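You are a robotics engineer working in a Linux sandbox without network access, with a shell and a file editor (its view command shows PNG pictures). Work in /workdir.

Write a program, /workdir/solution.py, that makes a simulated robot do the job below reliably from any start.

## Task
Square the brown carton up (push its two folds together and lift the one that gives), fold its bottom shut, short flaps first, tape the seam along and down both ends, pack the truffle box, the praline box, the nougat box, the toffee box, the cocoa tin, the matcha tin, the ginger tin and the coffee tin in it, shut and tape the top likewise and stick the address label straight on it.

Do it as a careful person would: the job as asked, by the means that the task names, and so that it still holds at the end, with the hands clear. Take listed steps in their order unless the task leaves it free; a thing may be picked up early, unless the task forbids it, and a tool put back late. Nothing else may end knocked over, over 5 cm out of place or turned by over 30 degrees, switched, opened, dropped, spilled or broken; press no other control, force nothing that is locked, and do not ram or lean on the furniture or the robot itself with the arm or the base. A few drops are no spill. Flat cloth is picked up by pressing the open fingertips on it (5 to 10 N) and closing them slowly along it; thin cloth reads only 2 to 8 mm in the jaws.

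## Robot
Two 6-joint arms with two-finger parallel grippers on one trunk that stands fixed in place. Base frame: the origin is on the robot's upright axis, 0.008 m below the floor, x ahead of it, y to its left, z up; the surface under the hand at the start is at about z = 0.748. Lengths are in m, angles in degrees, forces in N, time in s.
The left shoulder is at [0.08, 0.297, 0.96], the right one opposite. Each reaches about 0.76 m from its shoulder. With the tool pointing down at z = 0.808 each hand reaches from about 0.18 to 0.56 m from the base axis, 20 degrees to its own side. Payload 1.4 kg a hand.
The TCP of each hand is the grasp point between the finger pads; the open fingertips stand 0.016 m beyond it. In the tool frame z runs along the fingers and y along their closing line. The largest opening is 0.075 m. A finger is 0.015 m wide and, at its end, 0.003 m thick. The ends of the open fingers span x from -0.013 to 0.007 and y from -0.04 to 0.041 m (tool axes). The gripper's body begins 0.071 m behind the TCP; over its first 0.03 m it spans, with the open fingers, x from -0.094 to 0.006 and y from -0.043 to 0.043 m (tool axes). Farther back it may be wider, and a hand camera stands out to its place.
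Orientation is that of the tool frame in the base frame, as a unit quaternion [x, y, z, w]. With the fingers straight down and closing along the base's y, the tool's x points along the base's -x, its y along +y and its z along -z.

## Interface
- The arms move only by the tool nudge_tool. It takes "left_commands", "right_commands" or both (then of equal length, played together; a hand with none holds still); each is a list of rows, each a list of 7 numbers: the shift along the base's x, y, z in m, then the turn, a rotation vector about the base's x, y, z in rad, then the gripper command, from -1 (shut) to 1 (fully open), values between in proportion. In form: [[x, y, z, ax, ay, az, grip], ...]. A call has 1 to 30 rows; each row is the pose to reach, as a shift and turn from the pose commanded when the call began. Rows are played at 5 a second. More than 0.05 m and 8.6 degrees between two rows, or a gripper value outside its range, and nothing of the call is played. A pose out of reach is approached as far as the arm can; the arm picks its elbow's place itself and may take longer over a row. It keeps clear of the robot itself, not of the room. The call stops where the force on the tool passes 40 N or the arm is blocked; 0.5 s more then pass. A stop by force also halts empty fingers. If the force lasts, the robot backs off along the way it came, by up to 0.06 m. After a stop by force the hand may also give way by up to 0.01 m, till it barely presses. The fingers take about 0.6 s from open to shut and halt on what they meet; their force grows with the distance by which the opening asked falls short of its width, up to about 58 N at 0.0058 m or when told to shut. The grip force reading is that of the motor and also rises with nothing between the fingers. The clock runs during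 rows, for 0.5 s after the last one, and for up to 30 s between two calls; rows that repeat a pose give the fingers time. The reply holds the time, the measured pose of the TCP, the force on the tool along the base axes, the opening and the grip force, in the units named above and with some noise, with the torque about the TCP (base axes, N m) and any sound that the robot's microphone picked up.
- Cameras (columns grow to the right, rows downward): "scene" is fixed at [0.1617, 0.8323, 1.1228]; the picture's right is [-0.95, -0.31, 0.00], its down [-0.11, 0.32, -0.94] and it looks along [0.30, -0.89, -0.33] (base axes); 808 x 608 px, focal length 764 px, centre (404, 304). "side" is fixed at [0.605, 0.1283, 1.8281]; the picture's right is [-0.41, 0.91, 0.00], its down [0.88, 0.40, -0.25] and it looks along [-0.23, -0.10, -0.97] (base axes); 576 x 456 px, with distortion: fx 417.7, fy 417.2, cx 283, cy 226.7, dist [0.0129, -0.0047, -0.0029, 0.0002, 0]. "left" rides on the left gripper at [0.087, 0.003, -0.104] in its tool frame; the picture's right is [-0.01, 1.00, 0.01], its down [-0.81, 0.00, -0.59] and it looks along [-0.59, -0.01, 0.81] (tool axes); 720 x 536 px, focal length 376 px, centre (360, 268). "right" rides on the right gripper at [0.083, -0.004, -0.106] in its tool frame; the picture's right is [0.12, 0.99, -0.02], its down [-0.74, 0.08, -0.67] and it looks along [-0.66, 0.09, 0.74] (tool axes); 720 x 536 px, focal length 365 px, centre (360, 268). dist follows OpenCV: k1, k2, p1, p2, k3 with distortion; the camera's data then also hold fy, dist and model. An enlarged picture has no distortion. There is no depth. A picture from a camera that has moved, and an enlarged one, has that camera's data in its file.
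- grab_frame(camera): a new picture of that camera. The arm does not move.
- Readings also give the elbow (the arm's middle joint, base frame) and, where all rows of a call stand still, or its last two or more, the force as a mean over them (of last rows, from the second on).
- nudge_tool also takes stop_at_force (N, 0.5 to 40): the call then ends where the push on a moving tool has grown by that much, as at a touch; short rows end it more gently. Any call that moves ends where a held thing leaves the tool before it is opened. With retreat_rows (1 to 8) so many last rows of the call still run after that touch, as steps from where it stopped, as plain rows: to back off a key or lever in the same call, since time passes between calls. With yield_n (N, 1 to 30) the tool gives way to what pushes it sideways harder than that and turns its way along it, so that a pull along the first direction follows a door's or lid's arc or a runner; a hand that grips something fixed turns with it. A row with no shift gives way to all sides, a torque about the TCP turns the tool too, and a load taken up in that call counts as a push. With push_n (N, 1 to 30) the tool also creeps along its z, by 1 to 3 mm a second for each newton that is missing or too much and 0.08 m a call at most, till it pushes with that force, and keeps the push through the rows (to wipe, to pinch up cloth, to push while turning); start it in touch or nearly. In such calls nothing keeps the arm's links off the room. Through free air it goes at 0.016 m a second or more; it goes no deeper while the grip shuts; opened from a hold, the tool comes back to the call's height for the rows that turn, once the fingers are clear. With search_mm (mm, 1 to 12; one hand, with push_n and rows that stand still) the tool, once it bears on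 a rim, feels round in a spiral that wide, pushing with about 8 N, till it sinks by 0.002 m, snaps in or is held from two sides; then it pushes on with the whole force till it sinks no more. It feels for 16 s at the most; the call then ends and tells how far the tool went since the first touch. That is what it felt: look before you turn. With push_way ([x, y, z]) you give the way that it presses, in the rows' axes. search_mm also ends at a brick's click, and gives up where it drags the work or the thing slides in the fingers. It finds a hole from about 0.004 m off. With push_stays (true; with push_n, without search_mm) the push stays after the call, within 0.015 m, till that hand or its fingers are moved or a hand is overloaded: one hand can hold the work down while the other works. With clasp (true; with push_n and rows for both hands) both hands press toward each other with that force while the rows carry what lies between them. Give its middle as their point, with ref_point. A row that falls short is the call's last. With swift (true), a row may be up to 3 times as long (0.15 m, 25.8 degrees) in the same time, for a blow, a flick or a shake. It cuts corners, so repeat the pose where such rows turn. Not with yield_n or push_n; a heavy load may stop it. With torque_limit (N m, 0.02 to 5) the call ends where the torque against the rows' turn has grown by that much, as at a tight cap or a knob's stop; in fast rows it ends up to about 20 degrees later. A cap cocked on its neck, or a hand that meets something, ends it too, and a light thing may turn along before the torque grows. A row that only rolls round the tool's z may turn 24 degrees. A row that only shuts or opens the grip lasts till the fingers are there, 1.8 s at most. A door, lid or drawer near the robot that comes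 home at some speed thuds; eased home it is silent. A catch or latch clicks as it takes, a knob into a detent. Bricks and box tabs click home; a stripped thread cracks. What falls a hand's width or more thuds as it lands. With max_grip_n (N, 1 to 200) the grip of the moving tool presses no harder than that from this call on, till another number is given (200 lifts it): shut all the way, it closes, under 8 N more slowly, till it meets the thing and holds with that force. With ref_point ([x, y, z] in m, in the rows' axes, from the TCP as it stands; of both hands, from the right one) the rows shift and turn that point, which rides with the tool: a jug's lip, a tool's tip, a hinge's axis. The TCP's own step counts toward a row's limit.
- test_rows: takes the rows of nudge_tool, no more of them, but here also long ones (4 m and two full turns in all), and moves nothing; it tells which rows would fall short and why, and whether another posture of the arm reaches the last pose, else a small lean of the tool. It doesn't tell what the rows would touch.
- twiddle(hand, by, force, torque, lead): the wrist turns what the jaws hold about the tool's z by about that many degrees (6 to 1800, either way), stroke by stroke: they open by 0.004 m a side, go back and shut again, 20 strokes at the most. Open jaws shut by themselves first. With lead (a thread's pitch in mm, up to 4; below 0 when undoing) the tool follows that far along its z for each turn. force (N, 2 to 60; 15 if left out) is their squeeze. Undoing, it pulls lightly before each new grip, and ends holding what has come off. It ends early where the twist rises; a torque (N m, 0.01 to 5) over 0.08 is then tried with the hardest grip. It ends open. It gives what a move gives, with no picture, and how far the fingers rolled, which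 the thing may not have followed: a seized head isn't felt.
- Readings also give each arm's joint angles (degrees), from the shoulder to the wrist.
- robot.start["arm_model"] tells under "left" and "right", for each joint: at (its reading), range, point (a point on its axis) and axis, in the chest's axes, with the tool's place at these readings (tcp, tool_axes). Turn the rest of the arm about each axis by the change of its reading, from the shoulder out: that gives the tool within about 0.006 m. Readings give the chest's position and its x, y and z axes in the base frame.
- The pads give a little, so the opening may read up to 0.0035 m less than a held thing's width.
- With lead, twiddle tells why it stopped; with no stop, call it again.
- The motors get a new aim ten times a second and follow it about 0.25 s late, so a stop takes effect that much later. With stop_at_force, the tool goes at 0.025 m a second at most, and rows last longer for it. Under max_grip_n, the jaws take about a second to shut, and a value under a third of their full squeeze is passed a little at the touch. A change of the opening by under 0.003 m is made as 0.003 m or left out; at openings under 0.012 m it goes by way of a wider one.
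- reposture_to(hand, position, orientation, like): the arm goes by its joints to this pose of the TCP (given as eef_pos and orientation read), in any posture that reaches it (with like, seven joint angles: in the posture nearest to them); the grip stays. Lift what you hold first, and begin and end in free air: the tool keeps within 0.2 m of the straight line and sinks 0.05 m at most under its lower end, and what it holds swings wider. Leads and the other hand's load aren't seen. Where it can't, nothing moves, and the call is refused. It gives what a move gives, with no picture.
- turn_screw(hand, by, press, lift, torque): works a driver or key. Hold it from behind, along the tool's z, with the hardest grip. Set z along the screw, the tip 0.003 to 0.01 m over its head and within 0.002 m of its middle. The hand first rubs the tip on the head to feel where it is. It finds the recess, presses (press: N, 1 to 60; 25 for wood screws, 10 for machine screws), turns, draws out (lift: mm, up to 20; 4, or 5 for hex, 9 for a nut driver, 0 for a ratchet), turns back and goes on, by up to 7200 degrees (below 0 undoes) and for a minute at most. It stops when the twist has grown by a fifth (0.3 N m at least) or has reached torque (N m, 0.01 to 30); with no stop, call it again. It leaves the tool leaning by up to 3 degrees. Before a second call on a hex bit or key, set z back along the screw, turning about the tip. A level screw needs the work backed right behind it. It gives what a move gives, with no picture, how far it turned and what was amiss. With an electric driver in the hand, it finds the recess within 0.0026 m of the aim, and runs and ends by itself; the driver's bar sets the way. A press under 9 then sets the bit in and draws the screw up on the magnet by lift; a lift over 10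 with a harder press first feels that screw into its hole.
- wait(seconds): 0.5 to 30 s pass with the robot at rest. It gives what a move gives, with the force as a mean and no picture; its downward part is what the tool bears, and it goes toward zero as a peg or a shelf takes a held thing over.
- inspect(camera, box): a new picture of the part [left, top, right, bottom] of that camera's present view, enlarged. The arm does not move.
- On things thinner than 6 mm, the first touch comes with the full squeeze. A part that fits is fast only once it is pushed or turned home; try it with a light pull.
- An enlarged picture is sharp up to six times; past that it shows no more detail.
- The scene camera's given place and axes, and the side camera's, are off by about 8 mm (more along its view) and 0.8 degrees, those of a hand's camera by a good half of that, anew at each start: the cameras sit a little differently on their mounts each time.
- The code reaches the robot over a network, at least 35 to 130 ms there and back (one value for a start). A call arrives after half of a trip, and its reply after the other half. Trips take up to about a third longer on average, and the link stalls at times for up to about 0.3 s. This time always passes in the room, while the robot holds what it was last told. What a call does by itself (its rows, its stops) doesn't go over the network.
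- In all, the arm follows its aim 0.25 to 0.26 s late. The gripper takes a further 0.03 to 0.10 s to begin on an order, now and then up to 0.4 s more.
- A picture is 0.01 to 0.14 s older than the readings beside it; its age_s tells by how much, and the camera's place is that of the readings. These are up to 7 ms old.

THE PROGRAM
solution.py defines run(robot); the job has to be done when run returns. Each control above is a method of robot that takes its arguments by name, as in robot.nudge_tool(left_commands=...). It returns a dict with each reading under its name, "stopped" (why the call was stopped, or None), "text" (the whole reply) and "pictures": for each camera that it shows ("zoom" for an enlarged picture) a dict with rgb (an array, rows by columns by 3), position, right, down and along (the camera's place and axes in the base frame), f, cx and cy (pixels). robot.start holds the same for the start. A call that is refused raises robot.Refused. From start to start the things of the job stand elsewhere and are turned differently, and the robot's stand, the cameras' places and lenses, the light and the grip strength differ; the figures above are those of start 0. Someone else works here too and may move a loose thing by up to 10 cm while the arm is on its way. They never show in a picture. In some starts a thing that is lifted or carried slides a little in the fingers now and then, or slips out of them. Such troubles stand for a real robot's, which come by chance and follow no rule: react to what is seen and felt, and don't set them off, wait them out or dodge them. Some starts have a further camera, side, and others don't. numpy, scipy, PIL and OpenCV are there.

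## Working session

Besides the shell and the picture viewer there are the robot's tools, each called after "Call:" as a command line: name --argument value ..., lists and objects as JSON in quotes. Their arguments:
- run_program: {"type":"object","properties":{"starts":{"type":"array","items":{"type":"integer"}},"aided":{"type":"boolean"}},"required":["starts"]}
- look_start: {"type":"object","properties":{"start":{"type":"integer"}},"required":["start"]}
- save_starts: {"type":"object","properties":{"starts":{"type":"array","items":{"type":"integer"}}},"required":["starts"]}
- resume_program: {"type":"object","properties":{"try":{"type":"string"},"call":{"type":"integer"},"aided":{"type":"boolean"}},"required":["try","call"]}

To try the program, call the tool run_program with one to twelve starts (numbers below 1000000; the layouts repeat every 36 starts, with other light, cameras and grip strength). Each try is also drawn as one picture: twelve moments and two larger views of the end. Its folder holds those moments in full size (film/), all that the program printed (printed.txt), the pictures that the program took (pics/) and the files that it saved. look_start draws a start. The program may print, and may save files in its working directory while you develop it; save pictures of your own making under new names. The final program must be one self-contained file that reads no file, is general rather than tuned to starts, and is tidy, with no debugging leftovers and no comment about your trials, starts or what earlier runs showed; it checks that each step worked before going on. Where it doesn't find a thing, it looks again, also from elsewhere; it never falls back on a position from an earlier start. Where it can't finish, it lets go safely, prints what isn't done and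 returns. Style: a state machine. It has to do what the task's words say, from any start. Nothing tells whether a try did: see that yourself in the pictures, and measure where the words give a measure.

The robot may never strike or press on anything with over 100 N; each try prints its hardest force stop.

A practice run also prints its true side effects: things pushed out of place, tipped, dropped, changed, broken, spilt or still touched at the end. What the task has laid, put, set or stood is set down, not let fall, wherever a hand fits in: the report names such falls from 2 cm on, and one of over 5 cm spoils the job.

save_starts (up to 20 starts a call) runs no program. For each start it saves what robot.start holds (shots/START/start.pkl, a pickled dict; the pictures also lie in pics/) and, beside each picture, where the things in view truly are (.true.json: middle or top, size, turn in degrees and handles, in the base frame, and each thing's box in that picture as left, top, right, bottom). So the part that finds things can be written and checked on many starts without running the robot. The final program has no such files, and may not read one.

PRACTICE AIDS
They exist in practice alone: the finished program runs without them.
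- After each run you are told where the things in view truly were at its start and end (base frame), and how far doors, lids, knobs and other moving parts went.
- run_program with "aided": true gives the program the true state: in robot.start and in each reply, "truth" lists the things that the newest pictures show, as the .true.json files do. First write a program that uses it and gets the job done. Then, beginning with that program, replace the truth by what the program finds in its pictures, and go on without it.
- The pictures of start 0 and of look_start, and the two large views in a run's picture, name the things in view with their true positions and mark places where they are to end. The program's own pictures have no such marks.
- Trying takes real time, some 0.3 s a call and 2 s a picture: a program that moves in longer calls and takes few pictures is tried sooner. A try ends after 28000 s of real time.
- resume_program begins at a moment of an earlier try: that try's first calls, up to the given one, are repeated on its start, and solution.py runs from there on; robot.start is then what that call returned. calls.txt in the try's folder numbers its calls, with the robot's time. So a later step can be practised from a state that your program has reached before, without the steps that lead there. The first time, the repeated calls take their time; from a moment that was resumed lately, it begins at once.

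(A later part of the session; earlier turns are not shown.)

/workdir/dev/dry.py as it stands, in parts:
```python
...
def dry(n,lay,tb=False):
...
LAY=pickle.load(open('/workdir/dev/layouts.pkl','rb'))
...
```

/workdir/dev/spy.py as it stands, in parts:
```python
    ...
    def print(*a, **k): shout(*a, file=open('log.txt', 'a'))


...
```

```bash
cd /workdir; mkdir -p dev/keep; cp solution.py dev/keep/solution_136.py; cp -r src dev/keep/src_136; ls shots/23/pics shots/59/pics; (timeout 200 dev/q <<'E' > /tmp/dry23.txt 2>&1 &
from dry import *
VERBOSE[0]=1; print(dry(23,LAY[23]))
E
); sed -n '/def travel/,$p' src/2_rig.py; sed -n '/def move/,$p' src/7_cell.py; sed -n '/^class Space/,$p' src/1_core.py; grep -n "^ROBOT" -A8 src/1_core.py; sed -n '/def fixed/,/def screens/p' src/7_cell.py; sed -n '/^class Card/,$p' src/4_things.py
```

```text
shots/23/pics:
000_left.json
000_left.png
000_left.true.json
000_right.json
000_right.png
000_right.true.json
000_scene.json
000_scene.png
000_scene.true.json
000_side.json
000_side.png
000_side.true.json
    def travel(self, goals, blocks, opening=None, margin=.02, shunned=()):
        """Bring the hands to poses by a free way: together where that is clear, else one after the other."""
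        ends, openings = {}, opening if isinstance(opening, dict) else dict.fromkeys(goals, opening)
        for arm, pose in goals.items():
            ends[arm], reach = arm.solve(pose)
            if reach < 0:
                raise Trouble(f'the {arm.name} hand does not reach {np.round(pose.p, 3)}')
        rows = None
        if len(goals) == 2:
            spaces = {arm: self.space(arm, blocks, openings.get(arm), False) for arm in goals}
            ways = {arm: spaces[arm].route(arm.q, q, margin, shunned) for arm, q in ends.items()}
            if all(ways.values()):
                rows = {arm: joint_rows(spaces[arm], way) for arm, way in ways.items()}
                n = max(map(len, rows.values()))
                rows = {arm: np.array(r + r[-1:] * (n - len(r))) for arm, r in rows.items()}
                gaps = gap_between(*(arm.balls(r) for arm, r in rows.items()))
                if gaps.min() < min(.03, gaps[0] - .002, gaps[-1] - .002):
                    rows = None
        if rows:
            return self.follow(rows, openings)
        waiting = list(goals)
        while waiting:
            for arm in waiting:
                space = self.space(arm, blocks, openings.get(arm))
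                apart = gap_between(arm.balls(ends[arm]), space.other)[0] > (0 if waiting[1:] else -.035)
                way = space.route(arm.q, ends[arm], margin, shunned) if apart else None
                if way:
                    break
            else:
                raise Trouble(f'no free way for the {arm.name} hand')
            self.follow({arm: joint_rows(space, way)}, openings)
            waiting.remove(arm)

    def follow(self, rows, openings):
        for arm in rows:
            arm.relax()
        pause = 2 * any(openings.get(arm) is not None and openings[arm] < arm.width - .015 for arm in rows)
        stopped = self.play({arm: [Aim(arm.chain.pose(q), opening=openings.get(arm)) for q in [r[0]] * pause + list(r)] for arm, r in rows.items()})
        ends = {arm: arm.chain.pose(r[-1]) for arm, r in rows.items()}
        if stopped and (stopped != 'out of reach' or any(norm(arm.pose.p - end.p) > .015 for arm, end in ends.items())):
            raise Trouble(f'an arm was stopped on its way: {stopped}')
        for arm, end in ends.items():
            arm.aim = Aim(end)


def joint_rows(space, way):
    """Rows along joint way points, slow at the ends, at corners and where there is little room."""
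    parts = [np.linspace(a, b, int(np.abs(b - a).max() / .03) + 2)[1:] for a, b in zip(way, way[1:])]
    Q = np.vstack([way[0], *parts])
    poses, pace = [space.chain.pose(q) for q in Q], np.interp(space.gaps(Q), (.01, .03), (.35, 1))
    lengths = [max(norm(u.p - v.p) / .04, angle(u.R, v.R) / 8, np.abs(a - b).max() / .15) + 1e-6 for u, v, a, b in zip(poses, poses[1:], Q, Q[1:])]
    pace[np.cumsum([0, *map(len, parts)])] = .3
    far = np.cumsum([0, *lengths])
    pace = (pace + .4 * np.abs(far - far[:, None])).min(1)
    times = np.cumsum([0, *(lengths / pace[1:])])
    return list(np.transpose([np.interp(np.linspace(0, times[-1], int(times[-1]) + 2)[1:], times, joint) for joint in Q.T]))
    def move(self, arm, pose, opening=None, swept=None):
        """Bring one hand to a pose. The other one makes way if it is idle. The gun may sag, so it passes the feeder high up."""
        other, goals = self.other(arm), {arm: pose}
        swept = swept or arm.balls(arm.solve(pose)[0], arm.hand(opening))
        if not other.busy and gap_between(swept, other.balls())[0] < .02:
            goals[other] = raised(other, other.side * 35)
        sag = [Block(block.pose + Z * .08, block.half) for block in self.feeder.blocks()] if arm.held is self.gun else []
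        self.travel(goals, self.blocks(), {arm: opening}, shunned=sag)

    def approach(self, *steps, opening=None):
        """Bring hands to where their steps begin."""
        if len(steps) == 1:
            self.move(steps[0].arm, steps[0].aims[0].pose, opening, steps[0].swept)
        else:
            self.travel({step.arm: step.aims[0].pose for step in steps}, self.blocks(), opening)
        self.settle(*(step.arm for step in steps))
class Space:
    """The room as one arm has it, with its hand's balls and the other arm's. The robot keeps its body clear of open fingers."""
    OPEN_FINGERS = hand_balls(.075)[[4, 5, 10, 11, 18, 19, 24, 25]] + (0, 0, 0, .012)

    def __init__(self, chain, hand, blocks, other=None):
        self.chain, self.hand, self.blocks, self.other = chain, np.vstack([hand, self.OPEN_FINGERS]), ROBOT + list(blocks), other
        self.slack = np.r_[np.full(len(chain.link), .008), np.clip(np.linalg.norm(self.hand[:, :3], axis=1) * .05, 0, .008)]
        self.middles, self.spans = np.array([(b.pose.p, np.abs(b.pose.R) @ b.half) for b in self.blocks]).swapaxes(0, 1)

    def gaps(self, Q):
        """The least gap in each posture, as far as it is under 0.03 m."""
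        centres, radii = self.chain.balls(Q, self.hand)
        centres, radii, own = centres[:, 2:], (radii + self.slack)[2:], len(self.chain.link) - 2
        low, high = centres.min(0), centres.max(0)
        middle, span = (low + high) / 2, (high - low) / 2 + radii[:, None] + .03
        real = -len(self.OPEN_FINGERS)
        gap = np.minimum(.03, .02 + gap_between((centres[:, :3], radii[:3]), (centres[:, own:real], radii[own:real])))
        close = (np.abs(middle - self.middles[:, None]) < span + self.spans[:, None]).all(2)
        close[:, 0] = close[len(ROBOT):, real:] = False
        for block, near in zip(self.blocks, close):
            if near.any():
                gap = np.minimum(gap, (block.distance(centres[:, near]) - radii[near]).min(1))
        if self.other is not None:
            close = (np.abs(middle - self.other[0][0, :, None]) < span + self.other[1][:, None, None]).all(2)
            close[:, real:] = False
            if close.any():
                near, theirs = close.any(0), close.any(1)
                gap = np.minimum(gap, gap_between((centres[:, near], radii[near]), (self.other[0][:, theirs], self.other[1][theirs])))
        return gap

    def route(self, q0, q1, margin=.02, shunned=()):
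        """Joint way points from q0 to q1, round the shunned blocks if that can be. Near its ends the way may be as tight as they are."""
        ends, spaces = np.array([q0, q1]), [self] + ([Space(self.chain, self.hand, shunned)] if shunned else [])
        tights = [np.minimum(space.gaps(ends) - .001, margin) for space in spaces]

        def free(a, b):
            Q = np.linspace(a, b, int(np.abs(b - a).max() / .025) + 2)
            wider = np.maximum(np.abs(Q[:, None] - ends).max(2) - .03, 0) * .03
            return all((space.gaps(Q) >= np.minimum((tight + wider).min(1), margin)).all() for space, tight in zip(spaces, tights))

        if free(q0, q1):
            return [q0, q1]
        rng = np.random.default_rng(0)
        low = np.maximum(self.chain.limits[:, 0] + .1, ends.min(0) - .8)
        high = np.minimum(self.chain.limits[:, 1] - .1, ends.max(0) + .8)
        low[2] = max(low[2], .5)
        trees = [[(q0, None)], [(q1, None)]]
        for i in range(500 if shunned else 2000):
            tree, other = trees[i % 2], trees[1 - i % 2]
            aim = rng.uniform(low, high)
            near = min(tree, key=lambda node: norm(node[0] - aim))
            new = near[0] + (aim - near[0]) * min(1, rng.uniform(.15, .7) / norm(aim - near[0]))
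            if not free(near[0], new):
                continue
            tree.append((new, near))
            meet = min(other, key=lambda node: norm(node[0] - new))
            if free(new, meet[0]):
                halves = [[], []]
                for half, node in ((halves[i % 2], tree[-1]), (halves[1 - i % 2], meet)):
                    while node:
                        half.append(node[0])
                        node = node[1]
                return shortened(halves[0][::-1] + halves[1], free, rng)
        return self.route(q0, q1, margin if shunned else margin / 2) if margin > .008 else None


def shortened(way, free, rng):
    for _ in range(60):
        if len(way) < 3:
            break
        i, j = sorted(rng.choice(len(way) - 1, 2, replace=False))
        a, b = (way[k] + (way[k + 1] - way[k]) * rng.uniform() for k in (i, j))
        if free(way[i], way[j + 1]):
            way = way[:i + 1] + way[j + 1:]
        elif free(a, b):
            way = way[:i + 1] + [a, b] + way[j + 1:]
    return way
228:ROBOT = [Block(Pose(middle), half) for middle, half in (
229-    ((.02, 0, .62), (.135, .445, .275)), ((.06, .3, .94), (.055, .06, .05)), ((.06, -.3, .94), (.055, .06, .05)),
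230-    ((-.03, 0, 1.2), (.035, .04, .5)), ((-.03, 0, 1.56), (.12, .12, .1)))]
231-
232-
233-def gap_between(a, b):
234-    """Least gap between two sets of balls, row by row."""
235-    squares = (a[0] ** 2).sum(2)[:, :, None] + (b[0] ** 2).sum(2)[:, None] - 2 * a[0] @ b[0].swapaxes(1, 2)
236-    return (np.sqrt(np.abs(squares)) - a[1][:, None] - b[1]).reshape(len(squares), -1).min(1)
    def fixed(self):
        return [block for thing in (self.table, self.feeder, self.card) if thing.pose for block in thing.blocks()]

    def blocks(self, *without):
        things = [thing for thing in self.loose() + [self.carton] if thing not in without]
        return self.fixed() + self.unknown + [block for thing in things for block in thing.blocks()]

    def look(self, arm=None):
        """A new picture from a hand's camera, or from the scene camera."""
        camera = arm.name if arm else 'scene'
        view = View(self.call('grab_frame', camera=camera)['pictures'][camera], self.arms, arm)
        if not arm:
            view.pose = view.given @ self.scene_error
        return view

    def screens(self):
class Card(Thing):
    """The instruction card that leans behind the work, with its frame in the middle of its lower edge."""
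    YAWS, SURE = range(-54, 55, 2), .5

    def probes(self, votes_at):
        cream = votes_at(CREAM, 0)
        ends = [line((.01, side * .235), (.01, side * .26)) for side in (1, -1)]
        return [(cream, filled(oblong(.01, .04, -.21, .21)), 1), (cream, line((-.012, -.22), (-.012, .22)), -.5),
                (cream, np.vstack(ends), -.3)]

    def solids(self, pose):
        return [Solid(pose @ Pose(R=rot(Y, -60)), oblong(0, .3, -.21, .21), 0, .001, CREAM)]

    def blocks(self):
        return [Block(self.pose @ Pose(R=rot(Y, -60)) @ Pose((.15, 0, -.08)), (.155, .215, .082))]ls: cannot access 'shots/59/pics': No such file or directory
```

Call:
look_start --start 743

```text
time: 0.0
left_eef_pos: [0.2903, 0.4174, 0.9523]
left_orientation: [-0.001, 1.0, 0.005, 0.0]
left_ft_force: [0.3, -0.3, -0.5]
left_torque: [0.01, -0.02, 0.01]
left_gripper_width: 0.0749
left_gripper_force: 0.2
left_joint angles: [-23.0, 5.9, 0.0, 104.7, 69.2, 90.5, -22.9]
left_elbow: [0.103, 0.318, 1.2232]
right_eef_pos: [0.3978, -0.2996, 0.9529]
right_orientation: [-0.001, 1.0, 0.003, 0.001]
right_ft_force: [0.2, -0.4, 0.9]
right_torque: [-0.02, 0.0, 0.01]
right_gripper_width: 0.0749
right_gripper_force: 0.0
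right_joint angles: [-0.1, 24.5, 0.0, 80.9, 74.5, 89.7, -0.2]
right_elbow: [0.189, -0.3, 1.2]
chest position: [-0.0, -0.0001, 0.9601]
chest axes: [[1.0, 0.0, 0.0], [0.0, 1.0, 0.0], [0.0, 0.0, 1.0]]
pictures: runs/137_start743/pics/000_scene.png, runs/137_start743/pics/000_right.png, runs/137_start743/pics/000_left.png, runs/137_start743/pics/000_side.png
```

```bash
cd /workdir; python3 - <<'E'
import cv2,numpy as np
a=cv2.imread('runs/137_start743/pics/000_scene.png'); b=cv2.imread('shots/23/pics/000_side.png')
b=cv2.resize(b,None,fx=608/456,fy=608/456); cv2.imwrite('/tmp/g.png',np.hstack([a,b]))
E
sed -n '/def clearance/,/def carrying/p' src/8_moving.py; sed -n '/def picking/,/def put_down/p' src/8_moving.py; sleep 25; cat /tmp/dry23.txt | cut -c1-200 | tail -50
```

```text
    def clearance(self, zone):
        """A function that tells how far points on the table are from the low part of a zone."""
        free, origin = np.ones(CELLS.shape[:2], np.uint8), CELLS[0, 0, :2]
        for x, y, _, radius in (zone[zone[:, 2] - zone[:, 3] < self.table.z + .08] - (*origin, 0, 0)) / CELL:
            cv2.circle(free, (round(y), round(x)), round(radius), 0, -1)
        far = cv2.distanceTransform(free, cv2.DIST_L2, 5) * CELL
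        return lambda points: far[tuple(np.moveaxis(np.clip((points[..., :2] - origin) / CELL + .5, 0, vec(*far.shape) - 1).astype(int), -1, 0))]

    # the tape gun

    def gun_step(self, pose, reverse, cartons=()):
        return gun_plan(reverse).best(self.right, pose, self.blocks(self.gun) + [block for carton in cartons for block in carton.blocks()])

    def take_gun(self, reverse):
        step = self.gun_step(self.gun.pose, reverse)
        check(step.merit > 0, 'the hand cannot get at the tape gun')
        self.grasp(self.gun, step, .045, 200)
        self.gun_home, self.gun_taken = self.gun_home or self.gun.pose, self.gun_taken or self.gun.pose
        self.roller = self.see_roller() if reverse else None
        self.lift(self.right)

    def see_roller(self):
        """Where in the tool's frame the roller of the gripped gun is seen to be."""
        arm, view = self.right, self.look(self.right)
        hand = arm.pose
        fit = max((Fit(lambda x: self.gun.solids(hand @ twist(x) @ arm.grip.inv()), (0, 0, 0, 0, sag, 0), (.003, .001, .003, .01, .12, .01),
                       [view], (40, 28, 18, 12, 8, 5, 4, 3)) for sag in (0, -.1, .1)), key=lambda fit: fit.share)
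        return twist(fit.x) @ arm.grip.inv() @ Gun.ROLLER

    def towing(self, start, shift, least=0.):
        """The step that draws the gun over the table. Its way may be as tight as its start is."""
        blocks, frames = self.blocks(self.gun), [start + shift * share for share in (0, 0, 0, 0, .5, 1)]
        first, *gaps = (gap_to(balls[:, :3], balls[:, 3], blocks[1:]) for balls in (self.gun.balls(start + shift * i / 7) for i in range(8)))
        room = min((min(gaps) - min(first - .008, 0)) / .015, (self.table.inside(frames[-1] @ Gun.BALANCE) - .03) / .02)
        step = towing_plan().best(self.right, frames, blocks, None, least) if room > least else Step()
        step.merit = min(step.merit, room)
        return step

    def tow_gun(self, shift):
        arm, gun = self.right, self.gun
        step = self.towing(gun.pose, shift)
        check(step.merit > 0, 'the hand cannot draw the tape gun along')
        self.approach(step, opening=0)
        slip = self.confirm(gun, arm)
        self.gun_home, aims = self.gun_home or gun.pose, [aim.within(slip) for aim in step.aims]
        self.go({arm: aims[1:4]}, speed=.04, hold=1)
        self.go({arm: [aim.exerting(aim.force + unit(shift) * 2.5) for aim in aims[3:]]}, speed=.04, hold=1)
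        guess = gun.pose + (shift - arm.lag() * (1, 1, 0))
        self.back_off({arm: Z * .06})
        self.relocate(gun, arm, guess)

    def free_gun(self, grips):
        """Draw the gun to the nearest place where the hand gets at its handle with one of these grips."""
        def merit(choice, least):
            way, far, start = heading(choice[0]), choice[1], self.gun.pose
            value = max(min(self.gun_step(start + way * (far - short), reverse).merit for short in (0, .008)) for reverse in grips)
            return min(value, self.towing(start, way * far, least).merit) if value > least else value

        choice = pick_best([(1 - far * 3, (way, far)) for way, far in product(range(0, 360, 6), np.geomspace(.02, .25, 16))], merit, .5)
        check(choice, 'the hand cannot get at the tape gun')
        self.tow_gun(heading(choice[0]) * choice[1])

    def gun_spot(self, zone, grips):
        """A free place for the gun in which the hand reaches it with these grips."""
        blocks, gun, choices = self.blocks(self.gun)[1:] + ROBOT, self.gun, []
        handles, needed, wanted = self.grid((.16, .6), (-.8, .1), .015), self.clearance(zone), self.clearance(self.reserved)
        for yaw in range(-180, 180, 8):
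            R = rot(Z, yaw)
            places = handles - R @ vec(-.03, 0, 0)
            reach = np.min([self.right.chain.solve_all(places + R @ grip.p + Z * z, np.tile(R @ grip.R, (len(places), 1, 1)))[1]
                            for grip in map(gun_grip, grips) for z in (0, .06)], 0)
            places, reach = places[reach > 4], reach[reach > 4]
            centres = places[:, None] + gun.BALLS[:, :3] @ R.T
            free = np.min([(block.distance(centres) - gun.BALLS[:, 3]).min(1) for block in blocks], 0)
            worth = np.min([np.minimum(reach / 16, 1), (free - .004) / .02, (self.table.inside(centres[:, :15]).min(1) - .01) / .03,
                            ((needed(centres) - gun.BALLS[:, 3]).min(1) - .012) / .025], 0)
            worth *= np.clip((wanted(centres) - gun.BALLS[:, 3]).min(1) / .025, .3, 1)
            worth *= 1 - np.linalg.norm(places - gun.pose.p, axis=1) * .4 - (places[:, 1] + .8) * .4
            choices += [(w, Pose(place, R)) for w, place in zip(worth, places) if w > 0]
        return pick_best(choices, lambda pose, _: min(self.gun_step(pose, reverse, self.places).merit for reverse in grips))

    def turn_gun(self, zone=NOWHERE):
        """Lay the gun where it can be taken either way round, or at least out of the way."""
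        turned = self.gun_spot(zone, (False, True))
        spot, grips = turned or self.gun_spot(zone, (False,)), (False, True)[:1 + bool(turned)]
        check(spot, 'there is no room to lay the tape gun')
        if all(self.gun_step(self.gun.pose, reverse).merit <= .1 for reverse in grips):
            self.free_gun(grips)
        self.take_gun(max(grips, key=lambda reverse: min(self.gun_step(self.gun.pose, reverse).merit, .1)))
        self.lay_gun(spot)
        self.gun_turned = bool(turned)

    def home_for_gun(self, carton):
        """The gun's own place, one close by that the hand has more room at, or the one it was drawn to; and its merit with the carton here."""
        blocks, column = self.fixed() + carton.blocks(), [Block(flat(carton.foot, carton.pose.yaw), (LONG / 2, SHORT / 2, 1))]

        def merit(pose, least=0.):
            balls = self.gun.balls(pose)
            room = min(gap_to(balls[:, :3], balls[:, 3], column) / .04, gap_to(balls[:, :3], balls[:, 3], blocks[1:]) / .01)
            return min(room, gun_plan(False).best(self.right, pose, blocks, None, least).merit) if room > least else 0

        pose = pick_best([(1 - norm((x, y)) * 20 - abs(turn) / 50, self.gun_home @ flat((x, y, 0), turn)) for x, y, turn in product(
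            (-.01, 0, .01, .02, .03), (-.01, 0, .01), (-16, -8, 0, 8, 16))] + [(.05, self.gun_taken or self.gun_home)], merit, .6)
        return pose, merit(pose) if pose else 0

    def lay_gun(self, pose):
        arm = self.right
        self.put_down(Step(1, arm, [Aim(pose @ arm.grip + Z * z) for z in (.045, 0)], arm.hand()), .045)

    # the carton

    def carrying(self, carton, goal, least=0.):
    def picking(self, arm, good, tilt, short=0., askew=False, least=0.):
        return picking_plan(good.square, tilt, short, askew).best(arm, good.pose, self.blocks(good), None, least)

    def take_good(self, good, step):
        askew = good.square and abs(wrap(bearing(step.aims[1].pose.R[:, 1]) - good.pose.yaw, 90)) > 5
        self.grasp(good, step, Arm.FULL if askew else .064, 10)

    def take_anyhow(self, arm, good, slant):
        """Take a good by the best grip that this hand finds, so that it can be stood upright if that can be. Tells whether it did."""
        step = righting_plan().best(arm, good.pose, self.blocks(good), None, .2) if good.lying else Step()
        if step.merit > 0:
            self.take_good(good, step)
            arm.grip, good.lying = Good.ON_SIDE.inv() @ arm.grip, False
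            return True
        grips = [(1 - abs(tilt - slant) / 100 - short * 15, (tilt, short, not good.lying))
                 for tilt in (0, 15, 30, 40, 46, -16, -28) for short in {0, .006 * (tilt < 40)}]
        grip = pick_best(grips, lambda grip, least: self.picking(arm, good, *grip, max(least, .15)).merit)
        if grip:
            self.take_good(good, self.picking(arm, good, *grip))
        return bool(grip)

    def drag_good(self, good):
        top = good.pose.p + Z * (2 * Good.ON_SIDE.p[2] if good.lying else Good.HEIGHT)
        step = finest(dragging_plan().best(arm, flat(top, bearing(top - arm.chain.base)), self.blocks(good)) for arm in self.arms)
        check(step.merit > 0, f'the hands cannot get at the {good.name}')
        self.approach(step, opening=0)
        arm, slip = step.arm, self.confirm(good, step.arm) @ top - top
        slip = max((slip, slip / 2, slip * 0), key=lambda slip: min(arm.reach(step.aims[1].pose + slip), 1))
        above, on, near = (aim + slip for aim in step.aims)
        self.go({arm: [above, on]}, speed=.04, hold=2)
        self.go({arm: [near, near.exerting() + Z * .03]}, speed=.03, hold=1)
        self.relocate(good, arm, good.pose + (near.pose.p - on.pose.p) * .7)

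    def shift_good(self, good, zone=NOWHERE):
        """Put a good out of the way and handy for the left hand. One too far for it is passed on by the right hand, or drawn nearer."""
        far = self.remoteness_aside(good, zone) > .53 or self.putting(self.left, good, good_grip(0), zone).merit <= 0
        slants = {self.left: 40 * far, self.right: 0}
        arm = next((arm for arm in self.arms if not arm.held and self.take_anyhow(arm, good, slants[arm])), None)
        if arm:
            self.lift(arm)
            self.set_good_aside(arm, zone if arm is self.left else NOWHERE)
        else:
            self.drag_good(good)

    def park_good(self, good, zone):
        """Once the gun has its place, the right hand may keep a good on its own side till there is room for it. Tells whether it did."""
        arm = self.right
        taken = self.gun_turned and self.putting(arm, good, good_grip(30), zone, -1).merit > 0 and self.take_anyhow(arm, good, 30)
        if taken:
            self.lift(arm)
            self.set_good_aside(arm, zone, -1)
        return taken

    def spots_aside(self, good, zone, side=1):
        """Free spots for a good outside a zone, on the left side of the table or on the right, each with its worth."""
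        spots = self.grid((.2, .72), (-.1, .75) if side > 0 else (-.9, -.45), .015)
        spots = spots[self.carton.halo().distance(spots) > 0]
        off = np.abs(self.remoteness(spots * (1, side, 1)) - (.35 if side > 0 else .48))
        free = np.min([block.distance(spots + Z * .02) for block in self.blocks(good)[1:] + ROBOT], 0)
        worth = np.min([(free - .036) / .03, (self.table.inside(spots) - .035) / .02, (self.clearance(zone)(spots) - .044) / .02], 0)
        worth = np.clip(worth, 0, 1) * np.maximum(1 - (off / .14) ** 2, .16 - off / 2)
        worth *= np.clip((self.clearance(self.reserved)(spots) - .03) / .025, .4, 1)
        return [(w, spot) for w, spot in zip(worth, spots) if w > 0]

    def remoteness_aside(self, good, zone):
        """How far off the best spot for a good is."""
        return max(((worth, self.remoteness(spot)) for worth, spot in self.spots_aside(good, zone)), default=(0, np.inf))[1]

    def putting(self, arm, good, grip, zone, side=1):
        """The step by which a hand with this grip sets a good down in the best spot."""
        plan = Plan([(good.lying * abs(yaw - 180) / 30, [Aim(flat(Z * z, yaw) @ grip) for z in (.05, 0)]) for yaw in range(0, 360, 15)], .064)
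        blocks = self.blocks(good)
        spot = pick_best([(worth, flat(spot, bearing(spot - arm.chain.base))) for worth, spot in self.spots_aside(good, zone, side)],
                         lambda spot, least: plan.best(arm, spot, blocks, None, least).merit)
        return plan.best(arm, spot, blocks) if spot else Step()

    def set_good_aside(self, arm, zone=NOWHERE, side=1):
        step = self.putting(arm, arm.held, arm.grip, zone, side)
        check(step.merit > 0, f'there is no room to put the {arm.held.name} aside')
        self.put_down(step, min(arm.width + .018, Arm.FULL))

    def clearance(self, zone):
        """A function that tells how far points on the table are from the low part of a zone."""
        free, origin = np.ones(CELLS.shape[:2], np.uint8), CELLS[0, 0, :2]
        for x, y, _, radius in (zone[zone[:, 2] - zone[:, 3] < self.table.z + .08] - (*origin, 0, 0)) / CELL:
            cv2.circle(free, (round(y), round(x)), round(radius), 0, -1)
        far = cv2.distanceTransform(free, cv2.DIST_L2, 5) * CELL
        return lambda points: far[tuple(np.moveaxis(np.clip((points[..., :2] - origin) / CELL + .5, 0, vec(*far.shape) - 1).astype(int), -1, 0))]

    # the tape gun

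    def gun_step(self, pose, reverse, cartons=()):
        return gun_plan(reverse).best(self.right, pose, self.blocks(self.gun) + [block for carton in cartons for block in carton.blocks()])

    def take_gun(self, reverse):
        step = self.gun_step(self.gun.pose, reverse)
        check(step.merit > 0, 'the hand cannot get at the tape gun')
        self.grasp(self.gun, step, .045, 200)
        self.gun_home, self.gun_taken = self.gun_home or self.gun.pose, self.gun_taken or self.gun.pose
        self.roller = self.see_roller() if reverse else None
        self.lift(self.right)

    def see_roller(self):
        """Where in the tool's frame the roller of the gripped gun is seen to be."""
        arm, view = self.right, self.look(self.right)
        hand = arm.pose
        fit = max((Fit(lambda x: self.gun.solids(hand @ twist(x) @ arm.grip.inv()), (0, 0, 0, 0, sag, 0), (.003, .001, .003, .01, .12, .01),
                       [view], (40, 28, 18, 12, 8, 5, 4, 3)) for sag in (0, -.1, .1)), key=lambda fit: fit.share)
        return twist(fit.x) @ arm.grip.inv() @ Gun.ROLLER

    def towing(self, start, shift, least=0.):
        """The step that draws the gun over the table. Its way may be as tight as its start is."""
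        blocks, frames = self.blocks(self.gun), [start + shift * share for share in (0, 0, 0, 0, .5, 1)]
        first, *gaps = (gap_to(balls[:, :3], balls[:, 3], blocks[1:]) for balls in (self.gun.balls(start + shift * i / 7) for i in range(8)))
        room = min((min(gaps) - min(first - .008, 0)) / .015, (self.table.inside(frames[-1] @ Gun.BALANCE) - .03) / .02)
        step = towing_plan().best(self.right, frames, blocks, None, least) if room > least else Step()
        step.merit = min(step.merit, room)
        return step

    def tow_gun(self, shift):
        arm, gun = self.right, self.gun
        step = self.towing(gun.pose, shift)
        check(step.merit > 0, 'the hand cannot draw the tape gun along')
        self.approach(step, opening=0)
        slip = self.confirm(gun, arm)
        self.gun_home, aims = self.gun_home or gun.pose, [aim.within(slip) for aim in step.aims]
        self.go({arm: aims[1:4]}, speed=.04, hold=1)
        self.go({arm: [aim.exerting(aim.force + unit(shift) * 2.5) for aim in aims[3:]]}, speed=.04, hold=1)
        guess = gun.pose + (shift - arm.lag() * (1, 1, 0))
        self.back_off({arm: Z * .06})
        self.relocate(gun, arm, guess)

    def free_gun(self, grips):
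        """Draw the gun to the nearest place where the hand gets at its handle with one of these grips."""
        def merit(choice, least):
            way, far, start = heading(choice[0]), choice[1], self.gun.pose
            value = max(min(self.gun_step(start + way * (far - short), reverse).merit for short in (0, .008)) for reverse in grips)
            return min(value, self.towing(start, way * far, least).merit) if value > least else value

        choice = pick_best([(1 - far * 3, (way, far)) for way, far in product(range(0, 360, 6), np.geomspace(.02, .25, 16))], merit, .5)
        check(choice, 'the hand cannot get at the tape gun')
        self.tow_gun(heading(choice[0]) * choice[1])

    def gun_spot(self, zone, grips):
        """A free place for the gun in which the hand reaches it with these grips."""
        blocks, gun, choices = self.blocks(self.gun)[1:] + ROBOT, self.gun, []
        handles, needed, wanted = self.grid((.16, .6), (-.8, .1), .015), self.clearance(zone), self.clearance(self.reserved)
        for yaw in range(-180, 180, 8):
            R = rot(Z, yaw)
            places = handles - R @ vec(-.03, 0, 0)
            reach = np.min([self.right.chain.solve_all(places + R @ grip.p + Z * z, np.tile(R @ grip.R, (len(places), 1, 1)))[1]
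                            for grip in map(gun_grip, grips) for z in (0, .06)], 0)
            places, reach = places[reach > 4], reach[reach > 4]
            centres = places[:, None] + gun.BALLS[:, :3] @ R.T
            free = np.min([(block.distance(centres) - gun.BALLS[:, 3]).min(1) for block in blocks], 0)
            worth = np.min([np.minimum(reach / 16, 1), (free - .004) / .02, (self.table.inside(centres[:, :15]).min(1) - .01) / .03,
                            ((needed(centres) - gun.BALLS[:, 3]).min(1) - .012) / .025], 0)
            worth *= np.clip((wanted(centres) - gun.BALLS[:, 3]).min(1) / .025, .3, 1)
            worth *= 1 - np.linalg.norm(places - gun.pose.p, axis=1) * .4 - (places[:, 1] + .8) * .4
            choices += [(w, Pose(place, R)) for w, place in zip(worth, places) if w > 0]
        return pick_best(choices, lambda pose, _: min(self.gun_step(pose, reverse, self.places).merit for reverse in grips))

    def turn_gun(self, zone=NOWHERE):
        """Lay the gun where it can be taken either way round, or at least out of the way."""
        turned = self.gun_spot(zone, (False, True))
        spot, grips = turned or self.gun_spot(zone, (False,)), (False, True)[:1 + bool(turned)]
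        check(spot, 'there is no room to lay the tape gun')
        if all(self.gun_step(self.gun.pose, reverse).merit <= .1 for reverse in grips):
            self.free_gun(grips)
        self.take_gun(max(grips, key=lambda reverse: min(self.gun_step(self.gun.pose, reverse).merit, .1)))
        self.lay_gun(spot)
        self.gun_turned = bool(turned)

    def home_for_gun(self, carton):
        """The gun's own place, one close by that the hand has more room at, or the one it was drawn to; and its merit with the carton here."""
        blocks, column = self.fixed() + carton.blocks(), [Block(flat(carton.foot, carton.pose.yaw), (LONG / 2, SHORT / 2, 1))]

        def merit(pose, least=0.):
            balls = self.gun.balls(pose)
            room = min(gap_to(balls[:, :3], balls[:, 3], column) / .04, gap_to(balls[:, :3], balls[:, 3], blocks[1:]) / .01)
            return min(room, gun_plan(False).best(self.right, pose, blocks, None, least).merit) if room > least else 0

        pose = pick_best([(1 - norm((x, y)) * 20 - abs(turn) / 50, self.gun_home @ flat((x, y, 0), turn)) for x, y, turn in product(
            (-.01, 0, .01, .02, .03), (-.01, 0, .01), (-16, -8, 0, 8, 16))] + [(.05, self.gun_taken or self.gun_home)], merit, .6)
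        return pose, merit(pose) if pose else 0

    def lay_gun(self, pose):
        arm = self.right
        self.put_down(Step(1, arm, [Aim(pose @ arm.grip + Z * z) for z in (.045, 0)], arm.hand()), .045)

    # the carton

    def carrying(self, carton, goal, least=0.):
        """The best pinch of a flap by which the carton gets to a goal, and the carton on that way."""
        leads = (20, 20, 20, 20, 16, 10, 0) if carton.lying else (0,) * 5
        shares = np.linspace(0, 1, len(leads))
        stages = [between(carton, goal, share, .008 * carton.lying * (0 < share < 1)) for share in shares]
        blocks, frames = self.surroundings(), [stage.pose for stage in stages[:1] + stages]
        room = min(min(gap_to(stage.points(), 0, blocks[1:] + ROBOT) for stage in stages[1:]) / .015, 1)
        if room <= least:
            return Step(), stages
        step = finest(pinch_plan(side, round(carton.corner), leads).best(arm, frames, blocks, None, least)
                      for arm in self.arms for side in (('back',) if carton.lying else SIDES + ENDS * carton.closed)
                      if abs(carton.folds[side]) < 25)
        step.merit = min(step.merit, room)
        return step, stages

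    def goal_toward(self, carton, target):
        """Where to stand the carton next: at the target if one carry gets it there, else as near as can be."""
        choices = [(1 - abs(wrap(yaw - carton.pose.yaw)) / 900, (target.foot, yaw)) for yaw in (target.pose.yaw, target.pose.yaw + 180)]
        choices += [(.45 - norm(foot - target.foot) - abs(wrap(yaw - target.pose.yaw, 180)) / 500, (foot, yaw))
                    for foot in self.grid((.28, .58), (-.2, .2), .04) for yaw in carton.pose.yaw + np.arange(-60, 61, 20)]

        def merit(choice, least):
            goal = carton.placed(*choice)
            room = self.room_for(goal)
            return room if room <= least else min(room, self.carrying(carton, goal, least)[0].merit)

        choice = pick_best(choices, merit, .7)
        return choice and carton.placed(*choice)

    def fit_for_standing(self, carton, target, least=0.):
        """How well a lying carton can be stood up, at best right at the target."""
        goals = ((1, target.foot, target.pose.yaw), (.7, carton.foot + carton.pose.R[:, 2] * .03, carton.pose.yaw))
        return max(worth * self.carrying(carton, carton.placed(foot, yaw), least)[0].merit for worth, foot, yaw in goals)

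    def sliding(self, start, goal, least=0.):
        frames = [flat(carton.foot, carton.pose.yaw) for carton in (between(start, goal, share) for share in (0, 0, 0, 0, .25, .5, .75, 1))]
        blocks = self.table.blocks(.011) + self.surroundings()[1:]
        shape = round(start.corner), start.lying, start.closed, *(round(fold / 45) * 45 for fold in start.folds.values())
        if start.collapsed:
            pairs = [[pressing_plan(arm.side, middle) for arm in self.arms] for middle in (0, -.09, .09)]
        else:
            pairs = [[sliding_plan(arm.side, arm.side * across, *shape) for arm in self.arms] for across in ((0,) if start.lying else (1, -1))]
        return max(([plan.best(arm, frames, blocks, None, least) for plan, arm in zip(pair, self.arms)] for pair in pairs),
                   key=lambda steps: min(step.merit for step in steps))

    def sliding_goal(self, start, fitness, scope=1, wish=None):
        """A fit place to which both hands can slide the carton, as near as can be to its start or to a wish."""
        wish = wish or start

        def merit(choice, least):
            goal = start.placed(*choice, start.lying)
            value = self.room_for(goal)
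            if value > least:
                value = min(value, fitness(goal, least))
            return min(value, *(step.merit * 1.5 for step in self.sliding(start, goal, least / 1.5))) if value > least else value

        choice = pick_best([(1 - (norm(foot - wish.foot) * 2 + abs(turn) / 150) / scope, (foot, wish.pose.yaw + turn))
                            for foot in self.grid((.34, .56), (-.16, .2), .03 * scope) for turn in range(-30 * scope, 16, 15)], merit, .6)
        check(choice, 'there is no room to slide the carton to')
        return start.placed(*choice, start.lying)

    def next_rest(self, carton, target, care=1.):
        """Where the carton goes next on its way to a target, and the steps and stages of that move."""
        merit = self.fit_for_standing(carton, target) if carton.lying else 1
        if merit < .4 * care:
            goal = self.sliding_goal(carton, lambda goal, least: self.fit_for_standing(goal, target, least / .75) * .75)
            if merit < .2 or self.fit_for_standing(goal, target) > merit * 1.2:
                return goal, self.sliding(carton, goal), [between(carton, goal, share) for share in (.3, .6, 1)]
        goal = self.goal_toward(carton, target)
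        check(goal, 'the hands cannot carry the carton from where it is')
        step, stages = self.carrying(carton, goal)
        return goal, [step], stages[1:]

    def slide(self, goal):
        """Take the carton between both hands and slide it over the table."""
        steps = self.sliding(self.carton, goal)
        check(min(step.merit for step in steps) > 0, 'the hands cannot slide the carton')
        self.make_room(zone_of(*steps, goal, between(self.carton, goal, .5)))
        self.approach(*steps, opening=0 if goal.lying else .04)
        self.confirm_carton()
        self.carton, self.likely = goal, [self.carton]
        self.go({step.arm: step.aims[1:4] for step in steps}, speed=.04, hold=1)
        self.go({step.arm: step.aims[4:] for step in steps}, speed=.05, spin=15, hold=1)
        if goal.collapsed:
            return self.back_off(dict.fromkeys(self.arms, Z * .035))
        inward = {arm: unit(arm.aim.force * (1, 1, 0)) for arm in self.arms}
        for _ in range(0 if goal.lying else 2):
            give = np.mean([arm.lag() @ inward[arm] for arm in self.arms])
            for arm in self.arms:
                arm.urge((arm.lag() - inward[arm] * give) * (.8, .8, 0))
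            self.play({arm: [arm.aim] * 2 for arm in self.arms})
        self.back_off({arm: Z * .01 - inward[arm] * (.025 if goal.lying else .035) for arm in self.arms})

    def pinch(self, *steps):
        self.approach(*steps, opening=.045)
        self.confirm_carton()
        self.go({step.arm: step.aims[1] for step in steps}, speed=.06, hold=1)
        self.settle(*(step.arm for step in steps), tolerance=.003)
        for arm in (step.arm for step in steps):
            if self.carton.lying:
                self.nip(arm, arm.aim + Z * .045 * norm(arm.aim.pose.R[:2, 1]))
            else:
                self.jaws(arm, 0, hold=4, max_grip_n=200)
            check(arm.width < .008, 'the flap is not in the jaws')

    def unpinch(self, *arms):
        self.go({arm: arm.aim.exerting(opening=.035) for arm in arms}, hold=3)
        self.back_off({arm: Z * .03 - arm.aim.pose.R[:, 2] * .03 for arm in arms}, .06)

    def carry_toward(self, target, care):
        """Take the carton by a flap and stand it at the target, or else bring it nearer to that."""
        goal, steps, stages = self.next_rest(self.carton, target, care)
        if goal.lying:
            return self.slide(goal)
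        step, = steps
        self.make_room(zone_of(step, *stages))
        self.pinch(step)
        self.carton, self.likely = goal.facing(target.pose.yaw), [self.carton]
        stopped = self.go({step.arm: step.aims[2:]}, speed=.07, spin=20, hold=2)
        self.settle(step.arm, tolerance=.004, tries=1)
        self.unpinch(step.arm)
        check(not stopped, f'the carton was not carried all the way: {stopped}')
```

View /tmp/g.png

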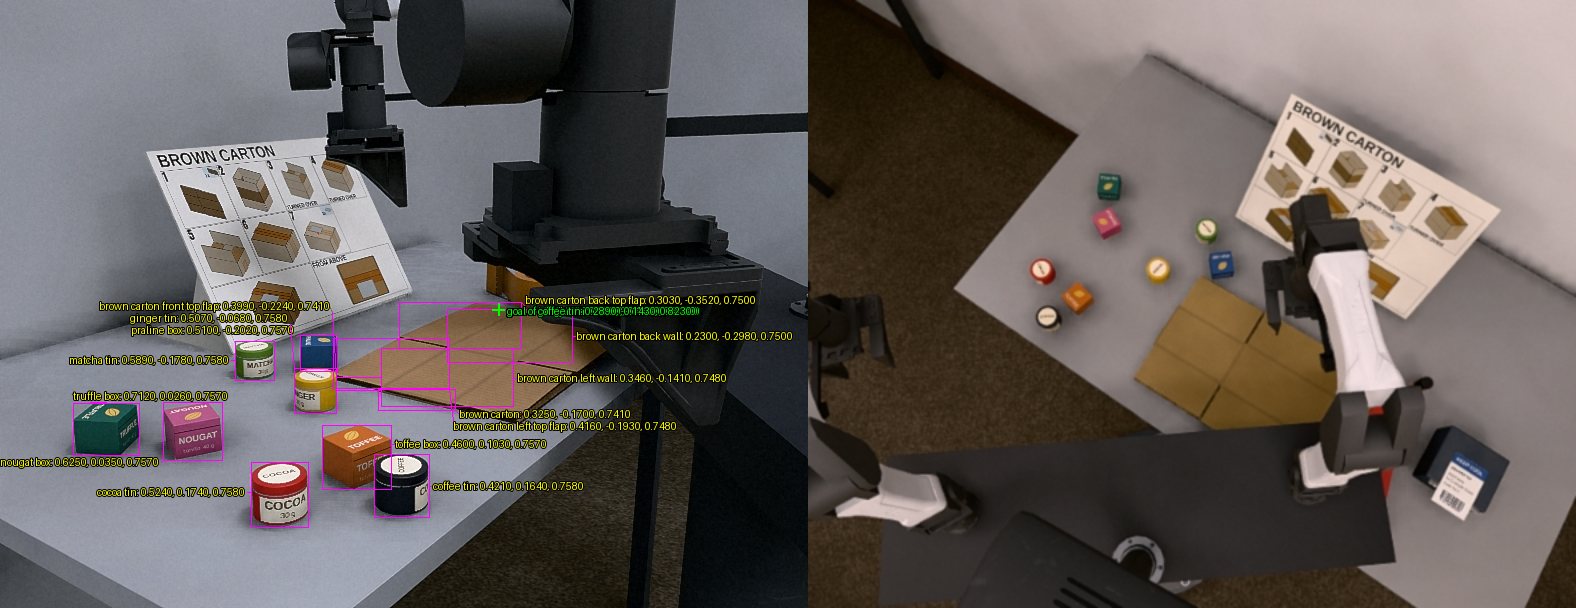

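```bash
cd /workdir; sleep 20; cut -c1-260 /tmp/dry23.txt | tail -42; sed -n '/def step/,$p' dev/spy.py | cut -c1-220; sed -n '/def grasp/,/def picking/p' src/8_moving.py | head -75
```

```text
23 ok cpu 77 sim 2038 survey:1.0 gcof(405,158)(470,245) gtof(445,97)(515,290) ggin(495,-72)(590,215) gnou(611,31)(590,125) TOW(103,-75) D GUN1(0.13,-0.74,-148) PARKpra(499,-205)(320,-705) PARKmat(577,-181)(245,-765) prepare:0.4/40s S(0.37,-0.16,-85) square:0.9
<dry.Dry object at 0x7f2cf82eae40>
    def step(s):
        was = s.state
        super().step(); s.keep()
        print('= %s -> %s #%d %.0fs cpu%.0f' % (was, s.state, s.n, s.t, time.process_time() - s.cpu), flush=True)
        if UNTIL(s): s.state = None

    def keep(s):
        robot, s.robot = s.robot, None
        open('s%d.pkl' % s.n, 'wb').write(dumps(s)); s.robot = robot
        open('index.txt', 'a').write('%d %.2f %.4f %.4f\n' % (s.n, s.t, *s.left.read_pose.p[:2]))


def resumed(robot):
    """RESUME = folder pattern, e.g. '105_start4[46]'. Takes the last state saved before the resumed call."""
    r, found = robot.start, []
    for d in glob.glob('/workdir/runs/' + RESUME):
        calls = [(abs(float(l.split()[1]) - r['time']), int(l.split()[0])) for l in open(d + '/calls.txt') if l[0].isdigit()]
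        dt, call = min(calls, key=lambda k: (round(k[0], 2), -k[1]))
        n = max((k for k in (int(l.split()[0]) for l in open(d + '/index.txt')) if k <= call), default=None)
        if n and dt < 25:
            job = load(d + '/s%d.pkl' % n)
            found.append((norm(np.array(job.left.model['tcp']) - r['arm_model']['left']['tcp']) + norm(np.array(job.right.model['tcp']) - r['arm_model']['right']['tcp']) + dt * 1e-3 if 'arm_model' in r else dt, d, n, job
    _, d, n, job = min(found, key=lambda k: k[0])
    job.robot, job.cpu = robot, time.process_time(); job.note(r); job.heard = []
    for a in job.arms:
        was = a.read_pose; a.read(r)
        if norm(was.p - a.read_pose.p) > .003: a.restart(); a.adrift = True
    shout('resumed', d[14:], n)
    return job


def run(robot):
    job = resumed(robot) if robot.start['time'] > 1 else Spy(robot)
    HOOK(job)
    try: job.run()
    except Exception as e:
        print(traceback.format_exc()); shout('CRASH', repr(e))
    shout('done', job.done, dict(job.failures), job.n)


def HOOK(job): pass
def UNTIL(job): return False
RESUME = 0
    def grasp(self, thing, step, opening, force):
        arm = step.arm
        self.approach(step, opening=opening)
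        slip = self.confirm(thing, arm)
        above, there = (aim.within(slip) for aim in step.aims)
        self.go({arm: [above, there]}, speed=.07, hold=1)
        self.settle(arm, tolerance=.002, tries=3)
        check(norm(arm.lag()) < .007, f'the hand does not get down to the {thing.name}')
        self.jaws(arm, 0, hold=5, max_grip_n=force)
        check(thing.WIDTHS[0] < arm.width < thing.WIDTHS[1], f'the {thing.name} is not in the jaws')
        arm.held, arm.grip = thing, thing.pose.inv() @ there.pose

    def lift(self, arm):
        self.back_off({arm: Z * .04 - arm.aim.pose.R[:, 2] * .015}, .06)
        check(arm.width > arm.held.WIDTHS[0], f'the {arm.held.name} slipped from the jaws')

    def lower_good(self, step):
        """Bring a good down to just over the table, and up again if it meets something before."""
        arm, (above, end) = step.arm, step.aims
        self.approach(step)
        self.go({arm: end + Z * .007}, speed=.08, hold=1)
        if arm.lag()[2] < -.011:
            self.go({arm: above})
            self.unknown.append(Block(end.pose @ arm.grip.inv(), (.03, .03, .02)))
            raise Trouble(f'something lies where the {arm.held.name} is to go')
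        self.settle(arm, tries=2)

    def lower_gun(self, step):
        """A gun that has sagged in the jaws touches early. They then ease, so that it swings back."""
        arm, (above, end) = step.arm, step.aims
        self.move(arm, above.pose, None, step.swept)
        for aim in (above, end + Z * .025, end + Z * .007):
            self.go({arm: aim}, speed=.08, hold=1)
            if arm.lag()[2] < -.006 and norm(arm.lag()) > .012:
                self.jaws(arm, 0, hold=5, max_grip_n=6)

    def release(self, arm, opening):
        thing, pose = arm.held, arm.pose @ arm.grip.inv()
        thing.pose, arm.held = flat((*pose.p[:2], self.table.z), pose.yaw), None
        self.go({arm: arm.aim.exerting(opening=opening)}, hold=3)

    def put_down(self, step, opening):
        arm = step.arm
        (self.lower_gun if arm.held is self.gun else self.lower_good)(step)
        self.go({arm: step.aims[-1].exerting(-Z * (arm.held.WEIGHT + .8))}, speed=.03, hold=1)
        self.release(arm, opening)
        self.back_off({arm: Z * .07})

    # the goods

    def picking(self, arm, good, tilt, short=0., askew=False, least=0.):
```

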